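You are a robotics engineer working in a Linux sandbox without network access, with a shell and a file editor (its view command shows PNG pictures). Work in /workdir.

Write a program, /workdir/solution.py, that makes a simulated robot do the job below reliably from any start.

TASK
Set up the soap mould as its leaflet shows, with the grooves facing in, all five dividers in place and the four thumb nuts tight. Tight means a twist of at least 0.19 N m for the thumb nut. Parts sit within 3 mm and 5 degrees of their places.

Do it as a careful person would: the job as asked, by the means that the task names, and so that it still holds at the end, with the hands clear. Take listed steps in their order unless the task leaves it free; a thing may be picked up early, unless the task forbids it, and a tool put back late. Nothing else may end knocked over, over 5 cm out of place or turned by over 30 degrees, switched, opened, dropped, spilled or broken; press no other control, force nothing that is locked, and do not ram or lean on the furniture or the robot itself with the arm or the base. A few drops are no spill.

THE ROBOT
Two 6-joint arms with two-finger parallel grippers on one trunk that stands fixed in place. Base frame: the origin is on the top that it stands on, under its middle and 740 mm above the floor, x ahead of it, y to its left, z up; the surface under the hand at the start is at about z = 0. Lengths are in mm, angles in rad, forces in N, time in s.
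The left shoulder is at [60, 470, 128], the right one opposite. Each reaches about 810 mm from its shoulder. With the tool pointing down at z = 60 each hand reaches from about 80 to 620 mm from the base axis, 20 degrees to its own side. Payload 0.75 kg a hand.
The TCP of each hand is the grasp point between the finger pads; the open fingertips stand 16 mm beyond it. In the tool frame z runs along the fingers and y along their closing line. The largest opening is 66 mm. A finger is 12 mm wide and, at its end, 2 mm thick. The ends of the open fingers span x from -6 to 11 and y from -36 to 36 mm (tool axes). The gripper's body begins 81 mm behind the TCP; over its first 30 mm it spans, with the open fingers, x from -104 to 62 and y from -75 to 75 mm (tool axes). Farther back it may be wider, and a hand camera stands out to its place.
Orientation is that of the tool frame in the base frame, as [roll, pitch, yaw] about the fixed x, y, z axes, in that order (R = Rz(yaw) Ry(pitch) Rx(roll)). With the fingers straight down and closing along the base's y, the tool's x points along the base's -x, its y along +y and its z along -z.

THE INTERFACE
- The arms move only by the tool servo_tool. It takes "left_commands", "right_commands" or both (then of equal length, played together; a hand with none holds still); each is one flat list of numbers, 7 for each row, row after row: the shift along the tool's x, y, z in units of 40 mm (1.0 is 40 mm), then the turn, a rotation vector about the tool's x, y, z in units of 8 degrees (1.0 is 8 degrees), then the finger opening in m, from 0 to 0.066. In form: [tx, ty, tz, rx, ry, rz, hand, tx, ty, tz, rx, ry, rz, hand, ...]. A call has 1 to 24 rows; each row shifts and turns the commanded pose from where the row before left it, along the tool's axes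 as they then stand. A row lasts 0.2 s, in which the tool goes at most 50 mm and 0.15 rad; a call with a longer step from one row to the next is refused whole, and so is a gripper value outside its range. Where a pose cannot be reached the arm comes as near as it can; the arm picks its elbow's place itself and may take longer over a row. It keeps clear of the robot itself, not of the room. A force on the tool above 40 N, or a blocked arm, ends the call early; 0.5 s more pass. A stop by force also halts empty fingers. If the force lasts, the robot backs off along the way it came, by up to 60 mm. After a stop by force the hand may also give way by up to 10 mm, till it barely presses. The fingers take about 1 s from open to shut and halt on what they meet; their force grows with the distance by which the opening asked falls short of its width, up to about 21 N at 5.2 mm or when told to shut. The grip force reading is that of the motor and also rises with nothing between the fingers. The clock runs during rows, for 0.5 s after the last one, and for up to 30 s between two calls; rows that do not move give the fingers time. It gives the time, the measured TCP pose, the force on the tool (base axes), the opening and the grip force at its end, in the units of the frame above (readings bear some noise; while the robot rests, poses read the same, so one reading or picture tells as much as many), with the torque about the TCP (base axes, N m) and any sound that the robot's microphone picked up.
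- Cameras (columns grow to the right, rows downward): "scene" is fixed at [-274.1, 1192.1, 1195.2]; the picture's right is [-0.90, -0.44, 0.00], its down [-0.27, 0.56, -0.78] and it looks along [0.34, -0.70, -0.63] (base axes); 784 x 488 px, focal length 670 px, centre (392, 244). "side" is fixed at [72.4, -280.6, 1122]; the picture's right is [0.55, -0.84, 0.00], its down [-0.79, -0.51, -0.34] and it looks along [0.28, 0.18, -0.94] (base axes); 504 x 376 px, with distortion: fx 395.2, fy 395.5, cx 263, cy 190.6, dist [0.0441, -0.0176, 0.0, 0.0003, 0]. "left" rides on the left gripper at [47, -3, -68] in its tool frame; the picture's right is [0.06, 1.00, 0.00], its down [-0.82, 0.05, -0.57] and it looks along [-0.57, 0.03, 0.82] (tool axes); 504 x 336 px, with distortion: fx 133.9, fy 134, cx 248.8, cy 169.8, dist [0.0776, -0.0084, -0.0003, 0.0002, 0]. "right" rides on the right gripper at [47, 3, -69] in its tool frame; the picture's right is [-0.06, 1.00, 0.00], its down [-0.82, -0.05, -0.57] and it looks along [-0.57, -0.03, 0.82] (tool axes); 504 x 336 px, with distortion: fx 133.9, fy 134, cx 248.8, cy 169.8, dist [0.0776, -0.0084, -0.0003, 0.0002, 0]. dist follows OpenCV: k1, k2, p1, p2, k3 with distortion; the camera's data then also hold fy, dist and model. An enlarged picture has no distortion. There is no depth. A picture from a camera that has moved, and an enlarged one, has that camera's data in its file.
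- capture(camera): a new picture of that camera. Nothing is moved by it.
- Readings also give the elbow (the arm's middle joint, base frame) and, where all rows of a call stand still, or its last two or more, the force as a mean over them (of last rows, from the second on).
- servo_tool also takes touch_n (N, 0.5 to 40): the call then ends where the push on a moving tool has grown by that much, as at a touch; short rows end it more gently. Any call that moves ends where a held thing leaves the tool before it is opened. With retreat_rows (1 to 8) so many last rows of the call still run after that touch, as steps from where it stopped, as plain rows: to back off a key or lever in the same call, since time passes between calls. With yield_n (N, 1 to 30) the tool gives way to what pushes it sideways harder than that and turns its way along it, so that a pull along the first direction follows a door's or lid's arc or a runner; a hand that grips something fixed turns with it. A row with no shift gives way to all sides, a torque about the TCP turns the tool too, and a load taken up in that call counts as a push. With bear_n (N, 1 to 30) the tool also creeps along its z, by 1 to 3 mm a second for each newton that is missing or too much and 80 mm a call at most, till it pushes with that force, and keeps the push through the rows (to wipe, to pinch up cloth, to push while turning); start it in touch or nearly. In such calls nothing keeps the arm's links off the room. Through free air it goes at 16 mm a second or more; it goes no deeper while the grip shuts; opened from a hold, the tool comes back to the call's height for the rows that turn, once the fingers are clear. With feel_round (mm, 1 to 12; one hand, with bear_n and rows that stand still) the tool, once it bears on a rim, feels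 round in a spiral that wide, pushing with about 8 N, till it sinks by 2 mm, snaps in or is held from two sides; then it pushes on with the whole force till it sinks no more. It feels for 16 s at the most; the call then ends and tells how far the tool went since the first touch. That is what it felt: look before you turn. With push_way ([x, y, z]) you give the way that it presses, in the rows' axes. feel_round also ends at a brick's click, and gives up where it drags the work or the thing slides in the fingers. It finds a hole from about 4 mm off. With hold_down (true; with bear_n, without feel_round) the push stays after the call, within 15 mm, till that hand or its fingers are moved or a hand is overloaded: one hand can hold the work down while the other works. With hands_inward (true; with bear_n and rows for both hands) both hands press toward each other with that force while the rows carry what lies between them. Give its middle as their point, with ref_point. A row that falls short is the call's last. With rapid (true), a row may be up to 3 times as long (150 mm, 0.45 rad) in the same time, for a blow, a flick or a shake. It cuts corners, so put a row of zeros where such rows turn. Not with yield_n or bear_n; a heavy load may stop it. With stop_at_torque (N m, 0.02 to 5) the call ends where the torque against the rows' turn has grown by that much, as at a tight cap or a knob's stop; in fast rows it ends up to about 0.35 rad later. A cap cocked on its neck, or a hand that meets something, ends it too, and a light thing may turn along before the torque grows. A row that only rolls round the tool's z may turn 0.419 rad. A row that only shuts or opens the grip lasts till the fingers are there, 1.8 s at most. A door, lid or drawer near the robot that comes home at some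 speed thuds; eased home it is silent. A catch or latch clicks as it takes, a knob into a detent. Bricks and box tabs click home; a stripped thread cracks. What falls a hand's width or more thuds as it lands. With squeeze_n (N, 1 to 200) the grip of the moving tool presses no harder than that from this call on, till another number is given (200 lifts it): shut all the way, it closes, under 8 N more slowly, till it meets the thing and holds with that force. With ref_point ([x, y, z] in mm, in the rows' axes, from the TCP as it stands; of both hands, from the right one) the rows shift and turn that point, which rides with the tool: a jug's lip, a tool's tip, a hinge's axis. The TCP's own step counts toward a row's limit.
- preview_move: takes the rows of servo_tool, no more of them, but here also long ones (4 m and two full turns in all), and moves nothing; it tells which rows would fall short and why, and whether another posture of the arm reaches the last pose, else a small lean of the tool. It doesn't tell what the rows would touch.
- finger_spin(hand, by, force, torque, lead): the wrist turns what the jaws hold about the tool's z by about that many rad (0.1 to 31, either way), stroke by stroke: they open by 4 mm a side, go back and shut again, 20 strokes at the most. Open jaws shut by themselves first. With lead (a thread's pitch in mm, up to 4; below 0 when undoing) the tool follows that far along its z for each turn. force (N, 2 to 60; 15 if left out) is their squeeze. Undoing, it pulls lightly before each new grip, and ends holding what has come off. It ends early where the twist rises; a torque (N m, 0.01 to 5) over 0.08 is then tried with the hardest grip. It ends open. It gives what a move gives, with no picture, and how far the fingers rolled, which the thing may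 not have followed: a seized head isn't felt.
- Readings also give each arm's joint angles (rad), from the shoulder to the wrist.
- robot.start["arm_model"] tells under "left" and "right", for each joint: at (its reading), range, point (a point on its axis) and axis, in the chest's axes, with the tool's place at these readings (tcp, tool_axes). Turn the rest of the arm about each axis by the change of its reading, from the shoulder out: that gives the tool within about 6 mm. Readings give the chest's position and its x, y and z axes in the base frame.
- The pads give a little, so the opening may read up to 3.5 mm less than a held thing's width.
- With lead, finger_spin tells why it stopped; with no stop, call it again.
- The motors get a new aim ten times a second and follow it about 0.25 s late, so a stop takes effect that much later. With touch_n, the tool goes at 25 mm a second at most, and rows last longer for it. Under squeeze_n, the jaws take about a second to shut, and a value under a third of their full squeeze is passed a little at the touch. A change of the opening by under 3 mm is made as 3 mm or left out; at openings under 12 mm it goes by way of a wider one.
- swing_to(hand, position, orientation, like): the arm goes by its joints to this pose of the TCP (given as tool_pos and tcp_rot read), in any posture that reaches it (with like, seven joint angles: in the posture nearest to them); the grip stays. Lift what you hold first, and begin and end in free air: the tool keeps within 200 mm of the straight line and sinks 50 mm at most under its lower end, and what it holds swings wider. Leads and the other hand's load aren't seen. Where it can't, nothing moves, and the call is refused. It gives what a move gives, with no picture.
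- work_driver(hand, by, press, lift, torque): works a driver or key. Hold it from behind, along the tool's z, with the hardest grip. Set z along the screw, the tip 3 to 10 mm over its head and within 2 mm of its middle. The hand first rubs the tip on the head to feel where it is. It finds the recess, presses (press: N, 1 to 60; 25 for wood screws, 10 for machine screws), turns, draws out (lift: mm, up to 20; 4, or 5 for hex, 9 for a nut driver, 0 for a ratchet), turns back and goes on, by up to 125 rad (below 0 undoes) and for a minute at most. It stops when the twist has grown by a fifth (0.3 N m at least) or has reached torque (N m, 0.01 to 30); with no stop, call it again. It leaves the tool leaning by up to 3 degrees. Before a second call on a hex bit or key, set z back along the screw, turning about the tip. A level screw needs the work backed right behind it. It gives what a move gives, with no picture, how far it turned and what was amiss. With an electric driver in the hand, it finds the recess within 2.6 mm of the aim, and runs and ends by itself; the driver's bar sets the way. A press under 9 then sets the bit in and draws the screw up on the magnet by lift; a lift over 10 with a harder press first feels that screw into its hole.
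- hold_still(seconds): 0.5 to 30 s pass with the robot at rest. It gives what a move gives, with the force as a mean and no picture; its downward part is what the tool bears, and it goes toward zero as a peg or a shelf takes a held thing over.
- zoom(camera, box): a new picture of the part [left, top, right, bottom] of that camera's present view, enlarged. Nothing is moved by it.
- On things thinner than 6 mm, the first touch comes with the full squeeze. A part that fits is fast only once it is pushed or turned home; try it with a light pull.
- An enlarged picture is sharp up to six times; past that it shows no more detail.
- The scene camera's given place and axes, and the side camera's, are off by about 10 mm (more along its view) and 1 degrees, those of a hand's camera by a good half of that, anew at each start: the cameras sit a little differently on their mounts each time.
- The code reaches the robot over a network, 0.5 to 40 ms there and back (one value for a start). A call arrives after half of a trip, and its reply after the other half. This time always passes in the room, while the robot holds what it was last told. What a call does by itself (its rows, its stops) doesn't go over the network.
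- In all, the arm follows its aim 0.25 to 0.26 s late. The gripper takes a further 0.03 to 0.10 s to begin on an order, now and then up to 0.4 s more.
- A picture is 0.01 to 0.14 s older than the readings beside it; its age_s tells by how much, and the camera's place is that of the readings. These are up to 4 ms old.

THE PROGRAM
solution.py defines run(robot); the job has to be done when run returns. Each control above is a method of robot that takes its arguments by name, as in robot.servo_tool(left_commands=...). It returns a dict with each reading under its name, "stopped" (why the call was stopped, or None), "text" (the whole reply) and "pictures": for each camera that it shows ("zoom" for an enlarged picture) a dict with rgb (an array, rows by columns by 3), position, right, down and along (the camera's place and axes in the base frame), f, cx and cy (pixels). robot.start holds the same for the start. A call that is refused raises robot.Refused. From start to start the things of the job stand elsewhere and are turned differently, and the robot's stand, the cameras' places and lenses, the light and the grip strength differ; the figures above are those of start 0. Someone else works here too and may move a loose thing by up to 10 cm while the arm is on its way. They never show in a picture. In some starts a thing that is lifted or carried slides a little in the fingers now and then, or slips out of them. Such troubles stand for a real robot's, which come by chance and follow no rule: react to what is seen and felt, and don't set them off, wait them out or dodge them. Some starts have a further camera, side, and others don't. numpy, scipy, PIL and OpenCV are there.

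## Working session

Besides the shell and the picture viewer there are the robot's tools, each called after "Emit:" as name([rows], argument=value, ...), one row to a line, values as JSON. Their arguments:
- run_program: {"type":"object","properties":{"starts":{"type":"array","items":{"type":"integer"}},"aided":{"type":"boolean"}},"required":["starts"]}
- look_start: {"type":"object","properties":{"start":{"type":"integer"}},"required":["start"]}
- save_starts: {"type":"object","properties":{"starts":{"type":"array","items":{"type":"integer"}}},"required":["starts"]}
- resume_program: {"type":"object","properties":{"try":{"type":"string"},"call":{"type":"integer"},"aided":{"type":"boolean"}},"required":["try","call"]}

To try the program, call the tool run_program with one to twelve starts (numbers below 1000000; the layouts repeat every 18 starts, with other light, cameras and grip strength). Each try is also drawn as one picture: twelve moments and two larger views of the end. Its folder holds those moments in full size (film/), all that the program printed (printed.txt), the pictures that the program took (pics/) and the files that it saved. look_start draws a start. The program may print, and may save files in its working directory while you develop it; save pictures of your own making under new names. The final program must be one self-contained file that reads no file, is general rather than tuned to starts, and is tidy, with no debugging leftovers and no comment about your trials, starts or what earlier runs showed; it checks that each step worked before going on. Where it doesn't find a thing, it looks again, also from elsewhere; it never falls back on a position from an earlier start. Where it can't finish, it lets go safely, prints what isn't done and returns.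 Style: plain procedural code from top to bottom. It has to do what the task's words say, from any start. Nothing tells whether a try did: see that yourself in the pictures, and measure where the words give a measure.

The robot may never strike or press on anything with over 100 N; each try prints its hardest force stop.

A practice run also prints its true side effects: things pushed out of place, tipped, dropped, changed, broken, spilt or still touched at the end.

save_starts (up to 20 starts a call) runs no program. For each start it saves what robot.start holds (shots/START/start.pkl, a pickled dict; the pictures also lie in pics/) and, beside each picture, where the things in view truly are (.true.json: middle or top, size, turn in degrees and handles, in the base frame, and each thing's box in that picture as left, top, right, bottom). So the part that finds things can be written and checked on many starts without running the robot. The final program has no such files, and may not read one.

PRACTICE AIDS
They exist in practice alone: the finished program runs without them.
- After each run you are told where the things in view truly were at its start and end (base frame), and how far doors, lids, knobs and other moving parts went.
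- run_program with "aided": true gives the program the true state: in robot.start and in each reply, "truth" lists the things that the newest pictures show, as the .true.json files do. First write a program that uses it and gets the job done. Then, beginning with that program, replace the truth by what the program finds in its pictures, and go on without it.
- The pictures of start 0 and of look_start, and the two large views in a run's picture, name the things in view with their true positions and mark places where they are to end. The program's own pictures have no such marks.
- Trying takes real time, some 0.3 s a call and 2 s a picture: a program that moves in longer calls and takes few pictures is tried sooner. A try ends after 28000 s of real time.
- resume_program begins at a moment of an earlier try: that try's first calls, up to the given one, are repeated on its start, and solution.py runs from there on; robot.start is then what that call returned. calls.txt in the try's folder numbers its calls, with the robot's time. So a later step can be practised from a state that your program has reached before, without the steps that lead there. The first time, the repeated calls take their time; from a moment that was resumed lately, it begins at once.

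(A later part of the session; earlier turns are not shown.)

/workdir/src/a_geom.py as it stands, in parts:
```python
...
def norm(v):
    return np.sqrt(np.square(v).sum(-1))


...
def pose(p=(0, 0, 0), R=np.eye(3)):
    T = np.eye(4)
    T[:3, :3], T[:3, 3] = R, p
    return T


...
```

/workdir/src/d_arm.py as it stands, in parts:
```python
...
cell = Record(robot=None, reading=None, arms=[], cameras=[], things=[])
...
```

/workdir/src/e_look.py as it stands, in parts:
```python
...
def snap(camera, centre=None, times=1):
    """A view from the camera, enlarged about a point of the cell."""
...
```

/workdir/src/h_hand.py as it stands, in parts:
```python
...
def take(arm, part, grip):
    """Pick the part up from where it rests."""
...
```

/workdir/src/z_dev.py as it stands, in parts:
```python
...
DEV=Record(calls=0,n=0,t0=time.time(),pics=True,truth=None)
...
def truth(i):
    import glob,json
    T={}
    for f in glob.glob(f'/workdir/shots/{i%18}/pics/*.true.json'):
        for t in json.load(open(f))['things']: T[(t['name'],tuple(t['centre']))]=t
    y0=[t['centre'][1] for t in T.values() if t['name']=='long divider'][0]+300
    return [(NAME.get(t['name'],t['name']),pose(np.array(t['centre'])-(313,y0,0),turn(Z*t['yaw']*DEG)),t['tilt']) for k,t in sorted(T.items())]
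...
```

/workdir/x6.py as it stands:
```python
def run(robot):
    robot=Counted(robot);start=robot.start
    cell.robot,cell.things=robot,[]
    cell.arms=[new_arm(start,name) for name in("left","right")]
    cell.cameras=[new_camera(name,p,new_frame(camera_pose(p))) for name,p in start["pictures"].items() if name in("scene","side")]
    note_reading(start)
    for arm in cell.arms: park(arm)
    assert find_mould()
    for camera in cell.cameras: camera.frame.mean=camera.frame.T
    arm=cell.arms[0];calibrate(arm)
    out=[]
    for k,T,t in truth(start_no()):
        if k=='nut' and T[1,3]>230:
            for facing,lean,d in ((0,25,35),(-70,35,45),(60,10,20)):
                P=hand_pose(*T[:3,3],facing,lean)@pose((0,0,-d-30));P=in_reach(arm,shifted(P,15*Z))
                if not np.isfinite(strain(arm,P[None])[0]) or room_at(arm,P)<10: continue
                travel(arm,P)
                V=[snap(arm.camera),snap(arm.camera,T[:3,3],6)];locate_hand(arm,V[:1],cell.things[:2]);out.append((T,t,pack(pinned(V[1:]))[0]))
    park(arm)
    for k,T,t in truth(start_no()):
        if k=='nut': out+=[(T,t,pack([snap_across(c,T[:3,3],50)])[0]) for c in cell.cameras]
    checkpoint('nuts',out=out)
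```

```bash
cd /workdir && cat src/e_look.py src/f_find.py
```

```text
# ---------------------------------------------------------------- looking

def snap(camera, centre=None, times=1):
    """A view from the camera, enlarged about a point of the cell."""
    lens, back = camera.lens, inv(world(camera.frame))
    size = np.array(lens["rgb"].shape[1::-1])
    middle, half = size / 2, size / 2 / times
    if centre is not None:
        local = apply(back, centre)
        flat = local[:2] / max(local[2], 1)
        bulge = np.polyval([*lens.get("dist", (0, 0))[1::-1], 1], min(flat @ flat, 4))
        middle = np.clip((lens["cx"], lens["cy"]) + lens["f"] * flat * bulge, half, size - half)
    reply = cell.robot.zoom(camera=camera.name, box=[*map(float, middle - half), *map(float, middle + half)])
    return new_view(reply["pictures"]["zoom"], camera.frame, camera.white, moved_balls(back, robot_balls(cell.arms)))


def snap_across(camera, centre, width):
    """A view that shows about so many mm around a point."""
    span = camera.lens["rgb"].shape[0] / camera.lens["f"] * norm(centre - world(camera.frame)[:3, 3])
    return snap(camera, centre, np.clip(span / width, 1, 6))


def pinned(views):
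    """These views, no longer riding on the hand that took them."""
    frame = new_frame(world(views[0].frame))
    for view in views:
        view.frame = frame
    return views


def landmarks():
    return [thing for thing in cell.things if thing.kind == "base" or (thing.goal is not None and thing.kind != "nut")]


def balance_white(camera, view):
    plate = np.array([(x, y, PLATE_TOP) for x in range(-80, 81, 10) for y in range(-120, 121, 10)], float)
    uv = project(view, plate[~hidden(view, plate, [])])
    uv = uv[((uv > 1) & (uv < view.size - 2)).all(1)]
    if len(uv) > 40:
        white = np.median(sample(view.rgb, uv[None])[0], 0) * camera.white
        camera.white = white / white.mean()


def locate_hand(arm, views, marks, tries=8):
    """Fit the hand's pose to the fixed things in its views, and learn from that."""
    slopes = expect_tool(arm)
    fit(views, marks, [arm.frame], cell.things, tries)
    good = sum(thing.match * thing.shown for thing in marks) > max(0.2 * sum(thing.shown for thing in marks), 12)
    show("hand", arm, views, marks)  #D
    if good:
        learn(arm, slopes)
    else:
        arm.frame.T = arm.frame.mean
    return good


def finger_thing(arm, side):
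    shape, tip = new_shape("black"), arm.width / 2
    add_line(shape, (8.5, side * (tip + 1.2), 15.4), (14.4, side * (tip + 15), -15), X, (-0.3, side, 0.6))
    add_line(shape, (-1.6, side * (tip - 0.1), 15.4), (-20.2, side * (tip + 5.1), -35), (0.4, -side, 0), -X)
    add_line(shape, (6.5, side * (tip - 0.1), 15.4), (-1.6, side * (tip - 0.1), 15.4), (0, -side, -0.2), Z)
    return Record(shapes=[shape], frame=arm.frame)


def locate_camera_on_hand(arm):
    """Find how the camera sits on the hand, from the fingers' edges at two openings."""
    mount = believe(arm.camera.frame, arm.camera.frame.T, 5, 0.6)
    for opening in (66, 26, 66):
        set_opening(arm, opening)
        view, fingers = snap(arm.camera, apply(arm.frame.T, (0, 0, 0)), 2), [finger_thing(arm, side) for side in (-1, 1)]
        view.balls = view.balls[:0]
        fit([view], fingers, [mount], [], 40)
        print("mount", arm.name, to_vec(inv(mount.mean) @ mount.T) / np.r_[1, 1, 1, DEG, DEG, DEG], [round(f.match, 2) for f in fingers])  #D
        if min(finger.match for finger in fingers) > 0.25:
            mount.mean, mount.cov = mount.T, 2 * mount.spread
        mount.T = mount.mean


def hand_pose(x, y, z, facing, lean=0):
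    """Fingers down, the camera looking toward `facing` and the fingers tipped that way by `lean` (degrees)."""
    return pose((x, y, z), turn(facing * DEG * Z) @ DOWN @ turn(-lean * DEG * Y))


def calibrate(arm):
    """Look at the base from several sides, to learn where the hand truly is."""
    side, base = np.sign(arm.shoulder[1]), landmarks()
    for k, (x, y, z, facing, lean) in enumerate([(-20, 110, 190, -90, 0), (-60, 50, 170, 0, 10), (70, 110, 170, -160, 0),
                                                 (0, 20, 180, -100, -25), (110, 120, 160, -80, 20)]):
        travel(arm, in_reach(arm, hand_pose(x, side * y, z, side * facing, lean)))
        if k == 0:
            locate_camera_on_hand(arm)
        view = snap(arm.camera)
        if locate_hand(arm, [view], base, 60 if k < 2 else 16) and k == 0:
            balance_white(arm.camera, view)


def survey(arm):
    """Views from above of the arm's half of the mat."""
    side, views = np.sign(arm.shoulder[1]), []
    marks = landmarks() + [thing for thing in cell.things if thing.kind == "mat"]
    for x, y in ((140, 150), (150, 350), (-20, 350), (-20, 190)):
        travel(arm, in_reach(arm, hand_pose(x, side * y, 210, 0)))
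        taken = [snap(arm.camera)] + [snap(arm.camera, apply(world(arm.camera.frame), (u, -60, 100)), 2) for u in (-80, 80)]
        locate_hand(arm, taken[:1], marks)
        views += pinned(taken)
    return views


def overview():
    """Views of the whole mat from the fixed cameras."""
    return [snap_across(camera, np.array([70, y, 20.0]), 520) for camera in cell.cameras for y in (-330, 0, 330)]


# ---------------------------------------------------------------- finding things

CELL = 2.0                                 # mm for each pixel of a plan view
TABLE = np.array([-260, 420, -620, 620])   # the area that is searched: x from, to, y from, to


def height_map(things, area):
    """The height of these things above the table, as a plan view."""
    heights, tops = np.zeros((int((area[3] - area[2]) / CELL), int((area[1] - area[0]) / CELL)), np.float32), []
    for thing in things:
        tops += [apply(world(thing.frame), list(product(*box.T))) for box in BOXES[thing.kind]]
    for corners in sorted(tops, key=lambda corners: corners[:, 2].max()):
        outline = cv2.convexHull(((corners[:, :2] - area[::2]) / CELL).astype(np.int32))
        cv2.fillConvexPoly(heights, outline, float(corners[:, 2].max()))
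    return heights


def plan_view(views, colour, area, z, blockers):
    """The area as the views show it from above at height z: that colour's share, and the edges by doubled angle."""
    x, y = np.meshgrid(np.arange(area[0], area[1], CELL), np.arange(area[2], area[3], CELL))
    grid = np.stack([x, y, z + 0 * x], -1)
    total = np.zeros((*x.shape, 4), np.float32)
    for view in views:
        uv = project(view, grid)
        inside = ((uv > 2) & (uv < view.size - 3)).all(-1)
        clear = inside[::4, ::4].copy()
        if clear.any():
            clear[clear] = ~hidden(view, grid[::4, ::4][clear], blockers)
            weight = inside * cv2.resize(cv2.erode(clear.astype(np.float32), None), x.shape[::-1])
            weight /= 1 + (norm(grid - world(view.frame)[:3, 3]) / view.f / CELL) ** 2
            rgb = sample(view.rgb, uv)
            gx, gy = (cv2.Sobel(rgb, cv2.CV_32F, *d, scale=1 / 8) for d in ((1, 0), (0, 1)))
            xx, yy, xy = (gx * gx).sum(-1), (gy * gy).sum(-1), (gx * gy).sum(-1)
            scale = weight / (xx + yy + (0.015 * rgb.sum(-1) + 2) ** 2)
            total += np.stack([weight * looks_like(rgb, colour), scale * (xx - yy), scale * 2 * xy, weight], -1)
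    return total[..., :3] / (total[..., 3:] + 0.1)


def peaks(score, area, count, apart):
    found, score = [], score.copy()
    for _ in range(count):
        row, column = np.unravel_index(score.argmax(), score.shape)
        found.append((score[row, column], area[0] + CELL * column, area[2] + CELL * row, (row, column)))
        cv2.circle(score, (int(column), int(row)), int(apart / CELL), 0, -1)
    return found


def find_rectangles(plan, area, length, width, count):
    """The likeliest places of a top face of this size in a plan view: score, x, y and yaw in degrees."""
    size, side = np.array(plan.shape[1::-1]), int(np.hypot(*plan.shape[:2]))
    long, wide = int(length / CELL / 2), max(round(width / CELL / 2), 1)
    best, yaws = np.zeros(plan.shape[:2], np.float32), np.zeros(plan.shape[:2])
    for yaw in np.arange(0, 180, 2.5):
        warp = cv2.getRotationMatrix2D(tuple(size / 2), yaw, 1)
        warp[:, 2] += (side - size) / 2
        colour, cos2, sin2 = cv2.split(cv2.warpAffine(plan, warp, (side, side)))
        edge = cos2 * np.float32(np.cos(2 * yaw * DEG)) + sin2 * np.float32(np.sin(2 * yaw * DEG))
        sides = cv2.blur(cv2.dilate(np.maximum(-edge, 0), np.ones((3, 1))), (2 * long + 1, 1))
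        ends = cv2.blur(cv2.dilate(np.maximum(edge, 0), np.ones((1, 3))), (1, 2 * wide + 1)) + 0.1
        score = cv2.blur(colour, (2 * long - 1, 2 * wide - 1)) ** 2
        score *= np.sqrt(abs(np.roll(sides, wide, 0) * np.roll(sides, -wide, 0)))
        score *= np.sqrt(np.sqrt(np.roll(ends, long, 1) * np.roll(ends, -long, 1)))
        score = cv2.warpAffine(score, warp, tuple(size), flags=cv2.WARP_INVERSE_MAP | cv2.INTER_LINEAR)
        yaws[score > best], best = yaw, np.maximum(best, score)
    return [(score, x, y, yaws[at]) for score, x, y, at in peaks(best, area, count, 12)]


def find_mould():
    """Find the base with the fixed cameras, and move everything into its frame."""
    views, area = [snap(camera) for camera in cell.cameras], (0, 700, -600, 600)
    given, trials = [camera.frame.T for camera in cell.cameras], []
    for _, x, y, yaw in find_rectangles(plan_view(views, "white", area, PLATE_TOP, []), area, 268, 190, 3):
        base = new_thing("base", level(x, y, 0, yaw - 90))
        believe(base.frame, base.frame.T, (10, 10, 0.1), (0.01, 0.01, 3))
        free = [believe(camera.frame, T, 12, 1) for camera, T in zip(cell.cameras, given)]
        fit(views, [base], free + [base.frame], [base], 60)
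        trials.append((base.match, base.frame.T, [frame.T for frame in free]))
        print("mould", round(_, 2), x, y, yaw, round(base.match, 2), base.frame.T[:3, 3])  #D
    match, place, found = max(trials, key=lambda trial: trial[0])
    if match < 0.2:
        return False
    for arm in cell.arms:
        arm.root = inv(place) @ arm.root
    note_reading(cell.reading)
    base, mat = new_thing("base", np.eye(4)), new_thing("mat", level(72, 0, 0))
    leaflet = new_thing("leaflet", pose((339, 0, 136), turn(31 * DEG * Y) @ turn(90 * DEG * Z)))
    cell.things = [base, mat, leaflet]
    for camera, view, T in zip(cell.cameras, views, found):
        believe(camera.frame, inv(place) @ T, 8, 0.5)
        balance_white(camera, view)
        views.append(snap_across(camera, 50 * Z, 330))
    free = [camera.frame for camera in cell.cameras]
    free += [believe(mat.frame, mat.frame.T, (15, 15, 0.3), (0.01, 0.01, 2)), believe(leaflet.frame, leaflet.frame.T, 5, 1.5)]
    fit(views, cell.things, free, cell.things, 8, 4)
    show("mould", None, views, cell.things)  #D
    return base.match > 0.2



def expect_part(part, mm, degrees):
    believe(part.frame, part.frame.T, mm, degrees)
    if part.kind == "nut":
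        part.frame.cov[5] = part.frame.cov[:, 5] = 1e-8 * np.eye(6)[5]


def best_views(views, T, count):
    """The views that show this place in most detail."""
    def detail(view):
        uv = project(view, T[:3, 3])
        shown = (uv > 0).all() and (uv < view.size).all() and not hidden(view, T[None, :3, 3], [])[0]
        return shown * view.f / norm(T[:3, 3] - world(view.frame)[:3, 3])
    return [view for view in sorted(views, key=detail, reverse=True)[:count] if detail(view) > 0]


def try_pose(views, kind, T, mm, degrees, tries):
    part = new_thing(kind, T)
    expect_part(part, mm, degrees)
    fit(best_views(views, T, 7), [part], [part.frame], cell.things + [part], tries)
    part.match *= ramp(part.shown, 15, 40)
    return part


def best_turn(views, part):
    """The best fit among the ways that the part could be turned in its place."""
    T = part.frame.T
    if part.kind == "nut":
        leans = [(0, 0), (0, 180)] + list(product(range(0, 360, 45), (20, 48, 90)))
        turns = [level(*T[:3, 3], yaw) @ pose(R=turn(lean * DEG * Y)) for yaw, lean in leans]
        trials = [try_pose(views, "nut", P, 2.5, 10, 6) for P in turns]
    else:
        turns = [T @ pose(R=turn(np.pi * axis)) for axis in {"wall": (X, Y, Z), "divider": (X,)}.get(part.kind.split()[-1], ())]
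        trials = [try_pose(views, part.kind, P, 2, 2, 4) for P in turns]
    best = max(trials + [part], key=lambda trial: trial.match)
    return try_pose(views, part.kind, best.frame.T, 1.5, 3 if part.kind == "nut" else 1.5, 4)


def likely_poses(views, kind, area, ground, lying, count):
    """Poses at which the plan view hints at a part of this kind, standing or lying on the ground."""
    rest = pose(R=turn(lying * 90 * DEG * X))
    length, width, height = abs(rest[:3, :3] @ HALF[kind]) * 2
    top = {"lid": 16, "nut": 13}.get(kind, height)
    plan = plan_view(views, SHAPES[kind][0].colour, area, ground + top, cell.things)
    if kind == "nut":
        spots = np.maximum(cv2.blur(plan[..., 0], (9, 9)) - 1.5 * cv2.blur(plan[..., 0], (29, 29)), 0)
        found = [(score, x, y, 0) for score, x, y, _ in peaks(spots, area, count, 22)]
    else:
        found = find_rectangles(plan, area, length - 20 * (kind == "long wall"), width, count)
    return [level(x, y, ground[int((y - area[2]) / CELL), int((x - area[0]) / CELL)] + height / 2, yaw) @ rest
            for score, x, y, yaw in found if score > found[0][0] / 6]


def stands_free(part):
    """Whether the part keeps out of the things that are already known."""
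    core = BULK[part.kind][:, :3] * 0.8
    return clearance(np.c_[apply(part.frame.T, core), np.zeros(len(core))], cell.things) > -2.5


def missing(kind):
    return len(JOB[kind]) - sum(thing.kind == kind for thing in cell.things)


def find_parts(views, area):
    """Add the missing parts that these views show to the known things."""
    for lying, propped in ((0, 0), (1, 0), (1, 1), (0, 1)):
        for kind in ("lid", "long divider", "short divider", "bar", "long wall", "short wall", "nut"):
            if not missing(kind) or (lying and kind in ("lid", "nut")):
                continue
            ground = height_map([thing for thing in cell.things if propped or thing.kind in ("mat", "base")], area)
            ground = cv2.morphologyEx(ground, cv2.MORPH_OPEN, np.ones((5, 5)))
            ground = cv2.dilate(ground, np.ones((41, 41))) if propped or kind == "lid" else ground
            degrees = (15, 15, 3) if lying or propped else (3, 3, 2)
            trials = [try_pose(views, kind, T, (5, 5, 6), degrees, 24)
                      for T in likely_poses(views, kind, area, ground, lying, missing(kind) + 3)]
            for part in sorted(trials, key=lambda trial: -trial.match):
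                if missing(kind) and part.match > 0.1 and stands_free(part):
                    first = part.match  #D
                    part = best_turn(views, part)
                    print("  find", kind, lying, propped, part.frame.T[:3, 3].round(), round(first, 2), round(part.match, 2), part.shown)  #D
                    if part.match > FOUND[kind] and stands_free(part):
                        cell.things.append(part)


FOUND = dict.fromkeys(JOB, 0.25)
```

```bash
cd /workdir && cat src/g_plan.py src/h_hand.py
```

```text
# ---------------------------------------------------------------- planning
# A part gets to its goal in legs. Each leg is one arm with one grip, and ends at the goal,
# on a free spot where the part can stand, or in the air where the other hand takes it.

HOVER = 45


def new_grip(T, width, cost, final):
    return Record(T=T @ pose(-PAD), width=width, cost=cost, final=final)


def slab_grips(kind, offsets, depth):
    grips = []
    for roll, x, facing, lean in product((0, 90, 180, 270), offsets, (0, 180), range(-48, 49, 8)):
        wide, deep = HALF[kind][1:] if roll % 180 == 0 else HALF[kind][:0:-1]
        z = max(deep - depth, 4 - deep + 5 * abs(np.sin(lean * DEG)))
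        T = pose(R=turn(roll * DEG * X)) @ hand_pose(x, 0, z, facing, lean)
        grips.append(new_grip(T, 2 * wide, (lean / 50) ** 2 + (x / 40) ** 2, roll == 0))
    return grips


GRIPS = {"long wall": slab_grips("long wall", (-27, -14, 14, 27), 12),
         "short wall": slab_grips("short wall", (-38, -9, 0, 9, 38), 12),
         "long divider": slab_grips("long divider", (-30, -14, 14, 30), 8),
         "short divider": slab_grips("short divider", (-40, -8, 0, 8, 40), 7),
         "bar": slab_grips("bar", (-25, 0, 25), 7),
         "lid": [new_grip(hand_pose(0, 0, 15, facing, lean), 28.6, (lean / 25) ** 2, True)
                 for facing, lean in product(range(0, 360, 15), range(-32, 33, 8))],
         "nut": [new_grip(hand_pose(0, 0, 1.5 - 3 * (lean == 0), facing, lean) @ pose(PAD[0] * (lean == 0) * X), 25.2,
                          abs(lean) / 150, lean == 0) for facing, lean in product(range(0, 360, 15), range(-180, 180, 12))]}


def free_spots(part):
    """Poses in which the part could stand clear of everything else, each with its cost."""
    heights, margin = height_map(others(part), TABLE), np.ones((13, 13), np.uint8)
    firm = height_map([thing for thing in others(part) if thing.kind in ("mat", "base", "lid")], TABLE)
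    free = (cv2.dilate(heights, margin) == cv2.erode(firm, margin)) & (heights < LID_TOP + 2)
    rests = [(np.eye(4), 0)] + [(pose(R=turn(90 * DEG * Y)), 2)] * (part.kind == "nut")
    spots = []
    for (rest, cost), x, y, yaw in product(rests, range(-140, 200, 35), range(-175, 246, 35), range(0, 360, 45)):
        points = apply(level(x, y, 0, yaw) @ rest, BULK[part.kind][:, :3])
        column, row = ((points[:, :2] - TABLE[::2]) / CELL).astype(int).T
        if (points[:, :2] > (-165, -195)).all() and free[row, column].all() and np.ptp(heights[row, column]) == 0:
            T = level(x, y, heights[row[0], column[0]] - points[:, 2].min(), yaw) @ rest
            spots.append((T, cost + np.hypot(x, y) / 400))
    return sorted(spots, key=lambda spot: spot[1] % 2)[:240]


def meeting_points():
    middle = sum(shoulder_of(arm) for arm in cell.arms) / 2
    return [level(-40, middle[1], 150, yaw) @ pose(R=turn(roll * DEG * X))
            for yaw, roll in product(range(0, 360, 45), range(0, 360, 45))]


def open_goals(kind):
    taken = [thing.goal for thing in cell.things if thing.kind == kind]
    spins = {"nut": range(0, 360, 30), "long wall": [0], "short wall": [0]}.get(kind, (0, 180))
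    return [(number, T @ level(0, 0, 0, spin)) for number, T in enumerate(JOB[kind]) if number not in taken for spin in spins]


def strain(arm, tools):
    """How awkward each of these tool poses is for the arm; infinite where it is out of reach."""
    span = norm(wrist_of(tools) - shoulder_of(arm))
    cost, near = np.full(span.shape, np.inf), (span < 602) & (span > 220) & (tools[..., 2, 2] < -0.55)
    if near.any():
        q = joints_for(arm, tools[near])
        slack = np.minimum(q - JOINT_LOW, JOINT_HIGH - q).min(-1)
        cost[near] = np.where(slack < 0, np.inf, ramp(slack, 0.25, 0) ** 2 + 3 * ramp(span[near], 560, 602) ** 3)
    return cost + (1 + tools[..., 2, 2])


def approach_opening(grip):
    return min(grip.width + 14, 66)


def crowding(arm, part, grip, place):
    """The cost of how near the hand comes to other things when it has the part at this place."""
    T = place.T @ grip.T
    balls = np.vstack([moved_balls(T, hand_balls(approach_opening(grip))), link_balls(arm, T)[:6]])
    if clearance(balls + (0, 0, 1, 0), others(part)) < 0:
        return np.inf
    return 2 * ramp(clearance(balls + (0, 0, 6, 0), others(part)), 6, 0) ** 2


def hands_apart(giver, taker):
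    a, b = (moved_balls(grip.T, hand_balls(approach_opening(grip))) for grip in (giver, taker))
    return (norm(a[:, None, :3] - b[:, :3]) - a[:, None, 3] - b[:, 3]).min() > 14


def plan_legs(part, holder=None):
    """The cheapest legs (arm, grip, place) that bring the part to an open goal, and their cost.

    A part that an arm holds already begins with that arm and the grip that it has.
    """
    grips = ([holder.grip] if holder else []) + GRIPS[part.kind]
    places = [Record(T=world(part.frame), use="start", rise=HOVER, cost=np.inf)]
    places += [Record(T=T, use="goal", number=number, rise=LEDGES[part.kind][0] + 8, cost=0) for number, T in open_goals(part.kind)]
    if "divider" not in part.kind:
        places += [Record(T=T, use="rest", rise=HOVER, cost=3 + cost) for T, cost in free_spots(part)]
    if part.kind not in ("lid", "nut"):
        places += [Record(T=T, use="air", rise=0, cost=7) for T in meeting_points()]
    use, toll, rise = (np.array([getattr(place, name) for place in places]) for name in ("use", "cost", "rise"))
    tools = np.array([place.T for place in places]) @ np.array([grip.T for grip in grips])[:, None]
    raised = tools + rise[:, None, None] * np.outer(np.eye(4)[2], np.eye(4)[3])
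    cost = np.array([np.maximum(strain(arm, tools), strain(arm, raised)) for arm in cell.arms])
    cost += np.array([[grip.cost] for grip in grips]) * np.where(use == "goal", 1, 0.25)
    cost[:, np.array([not grip.final for grip in grips])[:, None] & (use == "goal")] = np.inf
    if holder:
        cost[:, :, 0] = np.inf
        cost[cell.arms.index(holder), 0, 0] = 0
    checked = {(0, 0, 0), (1, 0, 0)} if holder else set()
    for _ in range(1500):
        ahead = np.where(use == "goal", 0, np.inf) * np.ones((2, 1))
        for _ in range(4):
            leaving = cost + (ahead + toll)[:, None]
            taking = cost + leaving.min(2, keepdims=True)
            best = taking.min(1)
            ahead = np.where(use == "goal", 0, np.where(use == "air", best[::-1], best.min(0)))
        if not np.isfinite(ahead[0, 0]):
            break
        legs, steps, at, sound = [], [], 0, True
        while use[at] != "goal" and sound:
            a = 1 - a if use[at] == "air" else best[:, at].argmin()
            g = taking[a, :, at].argmin()
            if use[at] == "air" and not hands_apart(legs[-1][1], grips[g]):
                cost[a, g, at], sound = np.inf, False
            steps += [(a, g, at), (a, g, leaving[a, g].argmin())]
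            at = steps[-1][2]
            legs.append((cell.arms[a], grips[g], places[at]))
        fresh = set(steps) - checked
        for a, g, p in fresh:
            cost[a, g, p] += crowding(cell.arms[a], part, grips[g], places[p])
        checked |= fresh
        if sound and not fresh:
            return legs, ahead[0, 0]
    return [], np.inf


# ---------------------------------------------------------------- taking and placing

def misfit(part, T):
    """How far the part's corners are from where they would be at T: sideways and in height."""
    here = world(part.frame)
    if part.kind == "nut":
        corners = np.array([(0, 0, -8), (0, 0, 8)])
    else:
        corners = np.array(list(product((-1, 1), (0,), (-1, 1)))) * HALF[part.kind]
    off = apply(here, corners) - apply(T, corners)
    return norm(off[:, :2]).max(), abs(off[:, 2]).max()


def close_views(arm, part):
    T, reach = world(part.frame), HALF[part.kind][0]
    ends = apply(T, [(-reach, 0, 0), (reach, 0, 0)])
    far = ends[np.argmin(ends @ arm.frame.T[:3, 0])]
    views = [snap(arm.camera), snap(arm.camera, T[:3, 3], 2.5)]
    if reach > 20:
        views.append(snap(arm.camera, far, 3))
    return views + [snap_across(camera, T[:3, 3], 2 * reach + 70) for camera in cell.cameras]


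def inspect(arm, part, mm, degrees):
    """Look at a part and the hand beside it, and fit both; tells whether the part was there."""
    views = close_views(arm, part)
    marks = [thing for thing in landmarks() if thing is not part] + [cell.things[1]]
    slopes = expect_tool(arm)
    expect_part(part, mm, degrees)
    free = [arm.frame, part.frame] + [believe(camera.frame, camera.frame.mean, 1, 0.07) for camera in cell.cameras]
    fit(views, [part] + marks, free, cell.things, 16)
    show("inspect", arm, views, [part] + marks, part)  #D
    if part.match > 0.2 and part.shown > 20:
        learn(arm, slopes)
        return True
    for frame in free:
        frame.T = frame.mean
    return False


def hang(part, frame):
    """Let the part ride on a hand's frame, or on none."""
    part.frame.T, part.frame.parent = inv(world(frame)) @ world(part.frame), frame


def close_on(arm, part, grip):
    """Shut the fingers; tells whether they hold something of the right width."""
    set_opening(arm, 0)
    print("   closed", arm.width, cell.reading[arm.name + "_finger_force"])  #D
    if not max(grip.width - 4.5, 0.8) < arm.width < grip.width + 2:
        return False
    hang(part, arm.frame)
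    held = part.frame.T
    if part.kind not in ("nut", "lid"):
        axis = held[:3, :3] @ grip.T[:3, 1]
        held = turned(held, np.cross(axis, Y), PAD)
    part.frame.T = shifted(held, -apply(held, apply(grip.T, PAD))[1] * Y)
    arm.load, arm.grip = part, grip
    return True


def let_go(arm):
    part, arm.load = arm.load, None
    hang(part, None)
    set_opening(arm, approach_opening(arm.grip))


def rise(arm, height):
    return move(arm, in_reach(arm, shifted(arm.frame.T, height * Z)), 6)


def take(arm, part, grip):
    """Pick the part up from where it rests."""
    set_opening(arm, 66)
    travel(arm, in_reach(arm, shifted(world(part.frame) @ grip.T, HOVER * Z)))
    if not inspect(arm, part, 2.5, 1.5):
        return False
    target = world(part.frame) @ grip.T
    arm.opening = approach_opening(grip)
    for height in (26, 16, 0):
        move(arm, shifted(target, height * Z), 5)
    print("   at grip", (to_vec(inv(target) @ arm.frame.T) / U).round(1))  #D
    if not close_on(arm, part, grip):
        set_opening(arm, approach_opening(grip))
        rise(arm, HOVER)
        return False
    rise(arm, HOVER)
    return True


def check_load(arm):
    return inspect(arm, arm.load, (2.5, 0.6, 2.5), (1.5, 3, 1.2))


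def tool_for(arm, T, height):
    """The tool's pose that puts the held part so high above T."""
    return shifted(T, height * Z) @ inv(arm.load.frame.T)


def line_up(arm, T, height, within):
    """Bring the held part down to this height above T, by looking and correcting."""
    travel(arm, tool_for(arm, T, height + 14))
    for _ in range(4):
        if not check_load(arm):
            return False
        if world(arm.load.frame)[2, 3] < T[2, 3] + height + 6:
            sideways, upward = misfit(arm.load, shifted(T, height * Z))
            print("   line up", round(sideways, 2), round(upward, 2), (world(arm.load.frame)[:3, 3] - T[:3, 3]).round(1))  #D
            if sideways < within:
                break
            move(arm, in_reach(arm, tool_for(arm, T, height + 12)), 5)
        for above in (6, 0):
            move(arm, in_reach(arm, tool_for(arm, T, height + above)), 3)
    return True


def lower(arm, T, height, step, circling=0):
    """Take the held part straight to this height above T, circling by the wrist so that it slips past edges."""
    start, path = world(arm.load.frame)[2, 3] - T[2, 3], []
    for k, z in enumerate(np.linspace(start, height, int(abs(start - height) / step) + 2)[1:]):
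        P = tool_for(arm, T, z)
        swing = P[:3, :2] @ (np.cos(1.25 * k), np.sin(1.25 * k)) / HAND
        spin = P[:3, 2] * np.sin(0.77 * k) / 250
        path.append(turned(P, circling * (swing + spin), wrist_of(P)))
    drive(arm, path + [tool_for(arm, T, height)])
    print("   lower", round(height, 1), (world(arm.load.frame)[:3, 3] - T[:3, 3] - height * Z).round(1), cell.reading[arm.name + "_wrist_force"])  #D


def pass_ledge(arm, T, ledge, after):
    """Work the held part down past a ledge; tells whether both its ends went by."""
    for circling in (1.2, 2, 2.8, 2):
        if abs(world(arm.load.frame)[2, 3] - T[2, 3] - ledge - 3) > 3:
            lower(arm, T, ledge + 3, 2.5, 0.5)
        lower(arm, T, after, 0.3, circling)
        if not check_load(arm):
            return False
        print("   ledge", ledge, circling, np.round(misfit(arm.load, shifted(T, after * Z)), 1), highest(arm.load, T))  #D
        if highest(arm.load, T) < ledge - 2.5:
            return True
    return False


def highest(part, T):
    """How high the part's highest end is above where it would be at T."""
    ends = np.array([(-1, 0, 0), (1, 0, 0)]) * HALF[part.kind]
    return (apply(world(part.frame), ends) - apply(T, ends))[:, 2].max()


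def insert(arm, place):
    part, ledges = arm.load, LEDGES[arm.load.kind]
    if not line_up(arm, place.T, ledges[0] + 4, 1.3):
        return False
    checkpoint("entry")  #D
    if not all(pass_ledge(arm, place.T, ledge, ledge - 6) for ledge in ledges):
        return False
    lower(arm, place.T, -2, 1.5, 0.8)
    check_load(arm)
    print("   seated", np.round(misfit(part, place.T), 1))  #D
    let_go(arm)
    rise(arm, HOVER)
    inspect(arm, part, 2, 1.5)
    print("   left", np.round(misfit(part, place.T), 1), (world(part.frame)[:3, 3] - place.T[:3, 3]).round(1))  #D
    if max(misfit(part, place.T)) < 2.5:
        part.goal = place.number
    return part.goal is not None


def set_down(arm, place):
    part = arm.load
    if not line_up(arm, place.T, 8, 4):
        return False
    lower(arm, place.T, -1.5, 2)
    let_go(arm)
    rise(arm, HOVER)
    return inspect(arm, part, 2, 1.5)
```

```bash
cd /workdir && cat src/z_dev.py head.py x3.py x5.py mk.sh lg.sh dev.py v/f1.py
```

```text
# ---------------------------------------------------------------- dev
import pickle,os,time,sys
np.set_printoptions(precision=2,suppress=True,linewidth=170)
DEV=Record(calls=0,n=0,t0=time.time(),pics=True,truth=None)
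def draw(view,things,blockers=None,k=1.0,balls=False):
    im=cv2.resize(np.clip(view.rgb*min(2,110/view.rgb.mean()),0,255).astype(np.uint8)[...,::-1],None,fx=k,fy=k,interpolation=cv2.INTER_CUBIC)
    for t in things:
        for sh in t.shapes:
            s=seen_edges(view,t,sh,blockers if blockers is not None else cell.things)
            for p,r in zip(s.uv,s.rim):
                cv2.circle(im,tuple(np.round(((p+.5)*k-.5)*16).astype(int)),9,(0,255,0) if r else (255,0,255),-1,cv2.LINE_AA,4)
    if balls:
        u,v=np.meshgrid(np.arange(0,view.size[0],6),np.arange(0,view.size[1],6));uv=np.c_[u.ravel(),v.ravel()]
        h=hidden(view,apply(world(view.frame),np.c_[(uv-view.centre)/view.f,np.ones(len(uv))]*3000),[])
        for p in uv[h]: cv2.circle(im,tuple((p*k).astype(int)),1,(0,0,255),-1)
    return im
def stack(ims,cols):
    h=max(i.shape[0] for i in ims);w=max(i.shape[1] for i in ims);rows=-(-len(ims)//cols);M=np.zeros((h*rows,w*cols,3),np.uint8)
    for k,i in enumerate(ims):M[k//cols*h:k//cols*h+i.shape[0],k%cols*w:k%cols*w+i.shape[1]]=i
    return M
U=np.r_[1,1,1,DEG,DEG,DEG]
def show(tag,arm,views,things,part=None):
    DEV.n+=1
    txt=f"[{DEV.n} c{DEV.calls}] {tag} "+' '.join(f"{t.kind}:{t.match:.2f}/{t.shown}" for t in things if t.shown and (t.goal is None or t.match<.2))
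    if arm: txt+=f" {arm.name} d{(to_vec(inv(arm.frame.mean)@arm.frame.T)/U).round(1)}"
    if part: txt+=f" part d{(to_vec(inv(part.frame.mean)@part.frame.T)/U).round(1)}"
    print(txt)
    if DEV.pics:
        os.makedirs('o',exist_ok=True)
        cv2.imwrite(f'o/{DEV.n:03d}.jpg',stack([draw(v,things,k=620/v.size[0]) for v in views[:6]],min(len(views),3) if len(views)!=4 else 2),[cv2.IMWRITE_JPEG_QUALITY,88])
class Counted:
    def __init__(s,robot): sys.stdout=open('log.txt','w',buffering=1);s.r=robot;s.start=robot.start;s.Refused=robot.Refused
    def __getattr__(s,n):
        f=getattr(s.r,n)
        def g(**k):
            r=f(**k);DEV.calls+=1
            if r.get('truth'): DEV.truth=r['truth']
            return r
        return g
def pack(views): return [Record(**{**vars(v),'rgb':v.rgb.astype(np.float16)}) for v in views]
def unpack(views): return [Record(**{**vars(v),'rgb':v.rgb.astype(np.float32)}) for v in views]
def checkpoint(name,**extra):
    note_reading(cell.robot.hold_still(seconds=0.5))
    state={k:v for k,v in vars(cell).items() if k!='robot'};f=os.path.abspath(f'ck_{DEV.calls}.pkl')
    pickle.dump(dict(cell=state,calls=DEV.calls,n=DEV.n,name=name,**extra),open(f,'wb'));print('CHECKPOINT',name,'call',DEV.calls,'t',cell.reading['clock'],'real',round(time.time()-DEV.t0),'cpu',round(time.process_time()))
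    open('/workdir/cks.txt','a').write(f+' '+' '.join(map(str,ck_key(cell.reading)))+'\n')
def ck_key(r): return [r['clock'],*r['left_tool_pos'],*r['right_tool_pos']]
def find_ck(start):
    k=os.getcwd().split('_start')[1].split('_')[0]
    L=[l.split() for l in open('/workdir/cks.txt') if f'_start{k}/' in l or f'_start{k}_' in l]
    best=min(L[::-1],key=lambda l:abs(np.array(l[1:],float)-ck_key(start)).sum());print('RESUME',best,ck_key(start));return best[0]
def restore(path,robot=None):
    d=pickle.load(open(path,'rb'));vars(cell).update(d['cell']);cell.robot=robot;DEV.calls=d['calls'];DEV.n=d['n']
    for t in cell.things:t.shapes=SHAPES[t.kind]
    return d
NAME={'long mould wall':'long wall','short mould wall':'short wall','clamp bar':'bar','mould lid':'lid','thumb nut':'nut'}
def truth(i):
    import glob,json
    T={}
    for f in glob.glob(f'/workdir/shots/{i%18}/pics/*.true.json'):
        for t in json.load(open(f))['things']: T[(t['name'],tuple(t['centre']))]=t
    y0=[t['centre'][1] for t in T.values() if t['name']=='long divider'][0]+300
    return [(NAME.get(t['name'],t['name']),pose(np.array(t['centre'])-(313,y0,0),turn(Z*t['yaw']*DEG)),t['tilt']) for k,t in sorted(T.items())]
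def add_truth(i):
    for k,T,t in truth(i):
        if t>10 and k!='nut': T=T@pose(R=turn(t*DEG*X))
        cell.things.append(new_thing(k,T))
def desc(leg):
    arm,g,p=leg;pad=apply(g.T,PAD);z=g.T[:3,2]
    return f"{arm.name[0]}[x{pad[0]:.0f} l{np.degrees(np.arccos(np.clip(-z[2],-1,1))):.0f}]>{p.use}({p.T[0,3]:.0f},{p.T[1,3]:.0f},{p.T[2,3]:.0f} y{np.degrees(np.arctan2(p.T[1,0],p.T[0,0])):.0f} t{tilt(p.T)/DEG:.0f})"
def start_no(): return int(os.getcwd().split('_start')[1].split('_')[0])
def run(robot):
    robot=Counted(robot);start=robot.start
    if start['clock']>1:
        d=restore(find_ck(start),robot)
    else:
        cell.robot,cell.things=robot,[]
        cell.arms=[new_arm(start,name) for name in("left","right")]
        cell.cameras=[new_camera(name,p,new_frame(camera_pose(p))) for name,p in start["pictures"].items() if name in("scene","side")]
        note_reading(start)
        for arm in cell.arms: park(arm)
        assert find_mould()
        for camera in cell.cameras: camera.frame.mean=camera.frame.T
        for arm in cell.arms:
            calibrate(arm);park(arm)
        add_truth(start_no())
        checkpoint('survey')
def run(robot):
    robot=Counted(robot);start=robot.start
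    if start['clock']>1:
        d=restore(find_ck(start),robot)
    else:
        cell.robot,cell.things=robot,[]
        cell.arms=[new_arm(start,name) for name in("left","right")]
        cell.cameras=[new_camera(name,p,new_frame(camera_pose(p))) for name,p in start["pictures"].items() if name in("scene","side")]
        note_reading(start)
        for arm in cell.arms: park(arm)
        assert find_mould()
        for camera in cell.cameras: camera.frame.mean=camera.frame.T
        for arm in cell.arms:
            calibrate(arm);park(arm)
        add_truth(start_no())
        checkpoint('survey')
    for kind in list(JOB)[:6]:
        while any(p.kind==kind and p.goal is None for p in cell.things):
            (legs,cost),part=min([(plan_legs(p),p) for p in cell.things if p.kind==kind and p.goal is None],key=lambda e:e[0][1])
            print('PLAN',kind,part.frame.T[:3,3],round(cost,1),*map(desc,legs))
            arm,grip,place=legs[0]
            if place.use=='air': return
            for o in cell.arms:
                if o is not arm: park(o)
            assert take(arm,part,grip)
            assert (insert if place.use=='goal' else set_down)(arm,place)
            checkpoint('leg')
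def run(robot):
    robot=Counted(robot);start=robot.start
    if start['clock']>1:
        d=restore(find_ck(start),robot)
    else:
        cell.robot,cell.things=robot,[]
        cell.arms=[new_arm(start,name) for name in("left","right")]
        cell.cameras=[new_camera(name,p,new_frame(camera_pose(p))) for name,p in start["pictures"].items() if name in("scene","side")]
        note_reading(start)
        for arm in cell.arms: park(arm)
        assert find_mould()
        for camera in cell.cameras: camera.frame.mean=camera.frame.T
        for arm in cell.arms:
            calibrate(arm);park(arm)
        add_truth(start_no())
        checkpoint('survey')
    while True:
        (legs,cost),part=min([(plan_legs(p),p) for p in cell.things if p.kind=='nut' and p.goal is None and p.frame.T[1,3]<440],key=lambda e:e[0][1])
        print('PLAN',part.frame.T[:3,3],round(cost,1),*map(desc,legs))
        arm,grip,place=legs[0]
        for o in cell.arms:
            if o is not arm: park(o)
        assert take(arm,part,grip)
        if place.use=='goal': break
        assert set_down(arm,place)
        checkpoint('leg')
    assert line_up(arm,place.T,18,1.0)
    print('in hand',to_vec(part.frame.T)/U)
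    checkpoint('entry',arm=arm,place=place)
    for h in (13,10,7,4):
        lower(arm,place.T,h,0.3,1.2);check_load(arm);print(world(part.frame)[:3,3]-place.T[:3,3])
    checkpoint('on',arm=arm,place=place)
    for k in range(4):
        r=robot.finger_spin(hand=arm.name,by=25,lead=1,torque=0.25);print(r['text']);print([k for k in r]);note_reading(r)
        print('tool',arm.frame.T[:3,3],arm.q)
        hang(part,None);arm.load=None;inspect(arm,part,3,2);print(world(part.frame)[:3,3]-place.T[:3,3])
#!/bin/bash
cd /workdir; cat src/[a-y]_*.py src/z_dev.py "$@" > solution.py && python -c "import solution"
#!/bin/bash
# lg.sh RUN START [pattern-to-drop]
sed -n '/CHECKPOINT survey\|RESUME/,$p' /workdir/runs/$1_start$2*/log.txt | grep -vE "${3:-^      }" | cut -c1-${4:-200}
import glob,json,sys
for _f in sorted(glob.glob('/workdir/src/*.py')): exec(compile(open(_f).read(),_f,'exec'))
def load(i):
    d=restore(f'/workdir/runs/{"010" if i<9 else "011"}_start{i}/ck_survey.pkl');return unpack(d['views'])
exec(open('/workdir/dev.py').read())
cv2.setNumThreads(1)
noside='n' in sys.argv;verbose='v' in sys.argv
_print=print
def report(i):
    out=[]
    for k,T,t in truth(i):
        c=[p for p in cell.things if p.kind==k]
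        p=min(c,key=lambda p:norm(p.frame.T[:3,3]-T[:3,3])) if c else None
        if p is None or norm(p.frame.T[:3,3]-T[:3,3])>15: out.append(f'MISSED {k} {T[:3,3]} t{t}');continue
        F=p.frame.T;dy=(np.degrees(np.arctan2(F[1,0],F[0,0])-np.arctan2(T[1,0],T[0,0]))+180)%360-180
        if 'wall' not in k or t>45: dy=(dy+90)%180-90
        if k=='nut': dy=0
        d=norm(F[:3,3]-T[:3,3]);dt=tilt(F)/DEG-t
        if d>3.5 or abs(dy)>3 or abs(dt)>(12 if k=='nut' else 4): out.append(f'BAD {k} {T[:3,3]} t{t}: d{d:.1f} yaw{dy:.0f} tilt{dt:.0f} m{p.match:.2f}')
    return out
for i in [int(a) for a in sys.argv[1:] if a.isdigit()]:
    V=load(i)
    if noside: V=V[:3]+V[6:]
    t0=time.process_time()
    if not verbose: print=lambda *a:None
    find_parts(V,TABLE);print=_print
    print('==',i,f'{time.process_time()-t0:.0f}s',' '.join(f"{k[:1]+k.split()[-1][:1]}:{min([p.match for p in cell.things if p.kind==k]+[9]):.2f}" for k in JOB),*report(i),flush=True)
```

```bash
cd /workdir && cat x6.py | tail -20; sed -i "s/p.goal is None and p.frame.T\[1,3\]<440/p.goal is None and p.frame.T[1,3]<300/" x5.py && ./mk.sh x5.py && python - <<'E'
exec(open('/workdir/dev.py').read())
for i in (4,):
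    for k,T,t in truth(i): print(k,T[:3,3],t)
E
```

```text
    cell.robot,cell.things=robot,[]
    cell.arms=[new_arm(start,name) for name in("left","right")]
    cell.cameras=[new_camera(name,p,new_frame(camera_pose(p))) for name,p in start["pictures"].items() if name in("scene","side")]
    note_reading(start)
    for arm in cell.arms: park(arm)
    assert find_mould()
    for camera in cell.cameras: camera.frame.mean=camera.frame.T
    arm=cell.arms[0];calibrate(arm)
    out=[]
    for k,T,t in truth(start_no()):
        if k=='nut' and T[1,3]>230:
            for facing,lean,d in ((0,25,35),(-70,35,45),(60,10,20)):
                P=hand_pose(*T[:3,3],facing,lean)@pose((0,0,-d-30));P=in_reach(arm,shifted(P,15*Z))
                if not np.isfinite(strain(arm,P[None])[0]) or room_at(arm,P)<10: continue
                travel(arm,P)
                V=[snap(arm.camera),snap(arm.camera,T[:3,3],6)];locate_hand(arm,V[:1],cell.things[:2]);out.append((T,t,pack(pinned(V[1:]))[0]))
    park(arm)
    for k,T,t in truth(start_no()):
        if k=='nut': out+=[(T,t,pack([snap_across(c,T[:3,3],50)])[0]) for c in cell.cameras]
    checkpoint('nuts',out=out)
bar [112. 295.  16.] 0
bar [162. 295.  16.] 0
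long divider [ 147. -300.   26.] 0
long divider [ 205. -300.   26.] 0
long wall [147.   0.  30.] 0
long wall [205.   0.  30.] 0
lid [-86. 324.  32.] 0
short divider [  -3. -394.   26.] 0
short divider [  -3. -342.   26.] 0
short divider [  -3. -290.   26.] 0
short wall [ -93. -213.   35.] 0
short wall [ -73. -166.   35.] 0
nut [126. 450.  10.] 20
nut [212. 164.  18.] 0
nut [231. 377.  18.] 0
nut [270. 284.   8.] 0
```

Emit:
resume_program(try="runs/014_start4", call=757, aided=true)

```text
start 4: the program crashed; ended at 849 s after 13 calls; force stops 0; side effects: none; picture: runs/018_start4/film.png
truly, at the start (base frame, mm): long mould wall middle [460.0, -105.0, 30.0], turned -90.0 degrees; short mould wall middle [240.0, -271.0, 35.0], turned 0.0 degrees; long divider middle [460.0, -405.0, 26.0], turned -90.0 degrees; clamp bar middle [425.0, 190.0, 16.0], turned -90.0 degrees; long mould wall middle [518.0, -105.0, 30.0], turned 90.0 degrees; short mould wall middle [220.0, -318.0, 35.0], turned -1.0 degrees; long divider middle [518.0, -405.0, 26.0], turned -90.0 degrees; clamp bar middle [475.0, 190.0, 16.0], turned -90.0 degrees; short divider middle [310.0, -395.0, 26.0], turned 0.0 degrees; short divider middle [310.0, -447.0, 26.0], turned 0.0 degrees; short divider middle [310.0, -499.0, 26.0], turned 0.0 degrees; mould lid middle [227.0, 219.0, 32.0], turned 155.0 degrees; thumb nut middle [439.0, 345.0, 10.0], turned 26.0 degrees; thumb nut middle [544.0, 272.0, 18.0], turned 11.0 degrees; thumb nut middle [583.0, 179.0, 8.0], turned 46.0 degrees; thumb nut middle [525.0, 59.0, 18.0], turned 125.0 degrees
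truly, at the end (base frame, mm): long mould wall middle [389.0, -105.0, 47.0], turned 90.0 degrees; short mould wall middle [312.0, 10.0, 52.0], turned 180.0 degrees; clamp bar middle [238.0, -105.0, 83.0], turned -90.0 degrees; long mould wall middle [237.0, -105.0, 47.0], turned -90.0 degrees; short mould wall middle [312.0, -220.0, 52.0], turned 0.0 degrees; clamp bar middle [389.0, -105.0, 83.0], turned -90.0 degrees; mould lid middle [315.0, -105.0, 83.0], turned -90.0 degrees; thumb nut middle [439.0, 345.0, 10.0], turned 25.0 degrees; thumb nut middle [544.0, 272.0, 18.0], turned 11.0 degrees; thumb nut middle [583.0, 179.0, 8.0], turned 46.0 degrees; thumb nut middle [490.0, 139.0, 18.0], turned 126.0 degrees; mould leaflet middle [673.0, -105.0, 133.0], turned -90.0 degrees; mould board middle [385.0, -105.0, 10.0], turned -90.0 degrees; mould base middle [313.0, -105.0, 56.0], turned -90.0 degrees
Traceback (most recent call last):
  File "solution.py", line 1441, in run
    assert take(arm,part,grip)
           ~~~~^^^^^^^^^^^^^^^
AssertionError
```

```bash
cd /workdir && python - <<'E'
s=open('x5.py').read()
s=s.replace("        assert take(arm,part,grip)\n","""        if not take(arm,part,grip):
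            snap(cell.cameras[0])
            y0=-105
            for t in DEV.truth['things'] if isinstance(DEV.truth,dict) else DEV.truth:
                print(t)
                if t['name']=='thumb nut':
                    p=np.array(t['centre'])-(313,y0,0)
                    if min(norm(o.frame.T[:3,3]-p) for o in cell.things if o.kind=='nut')>8: part.frame.T=pose(p);print('MOVED',p)
            continue
""")
open('x5.py','w').write(s)
E
./mk.sh x5.py
```

```text
(no output)
```

Emit:
resume_program(try="runs/014_start4", call=757, aided=true)

```text
start 4: the program ran to its end; ended at 1096 s after 78 calls; force stops 0; side effects: mould nut3 is still touched; picture: runs/019_start4/film.png
truly, at the start (base frame, mm): long mould wall middle [460.0, -105.0, 30.0], turned -90.0 degrees; short mould wall middle [240.0, -271.0, 35.0], turned 0.0 degrees; long divider middle [460.0, -405.0, 26.0], turned -90.0 degrees; clamp bar middle [425.0, 190.0, 16.0], turned -90.0 degrees; long mould wall middle [518.0, -105.0, 30.0], turned 90.0 degrees; short mould wall middle [220.0, -318.0, 35.0], turned -1.0 degrees; long divider middle [518.0, -405.0, 26.0], turned -90.0 degrees; clamp bar middle [475.0, 190.0, 16.0], turned -90.0 degrees; short divider middle [310.0, -395.0, 26.0], turned 0.0 degrees; short divider middle [310.0, -447.0, 26.0], turned 0.0 degrees; short divider middle [310.0, -499.0, 26.0], turned 0.0 degrees; mould lid middle [227.0, 219.0, 32.0], turned 155.0 degrees; thumb nut middle [439.0, 345.0, 10.0], turned 26.0 degrees; thumb nut middle [544.0, 272.0, 18.0], turned 11.0 degrees; thumb nut middle [583.0, 179.0, 8.0], turned 46.0 degrees; thumb nut middle [525.0, 59.0, 18.0], turned 125.0 degrees
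truly, at the end (base frame, mm): long mould wall middle [389.0, -105.0, 47.0], turned 90.0 degrees; short mould wall middle [312.0, 10.0, 52.0], turned 180.0 degrees; clamp bar middle [238.0, -105.0, 83.0], turned -90.0 degrees; long mould wall middle [237.0, -105.0, 47.0], turned -90.0 degrees; short mould wall middle [312.0, -219.0, 52.0], turned 0.0 degrees; clamp bar middle [388.0, -105.0, 83.0], turned -90.0 degrees; mould lid middle [314.0, -104.0, 83.0], turned -90.0 degrees; thumb nut middle [439.0, 345.0, 10.0], turned 24.0 degrees; thumb nut middle [544.0, 272.0, 18.0], turned 11.0 degrees; thumb nut middle [583.0, 179.0, 8.0], turned 46.0 degrees; thumb nut middle [238.0, 10.0, 101.0], turned 119.0 degrees; mould base middle [313.0, -104.0, 56.0], turned -90.0 degrees; mould board middle [385.0, -105.0, 10.0], turned -90.0 degrees; mould leaflet middle [673.0, -105.0, 133.0], turned -90.0 degrees
```

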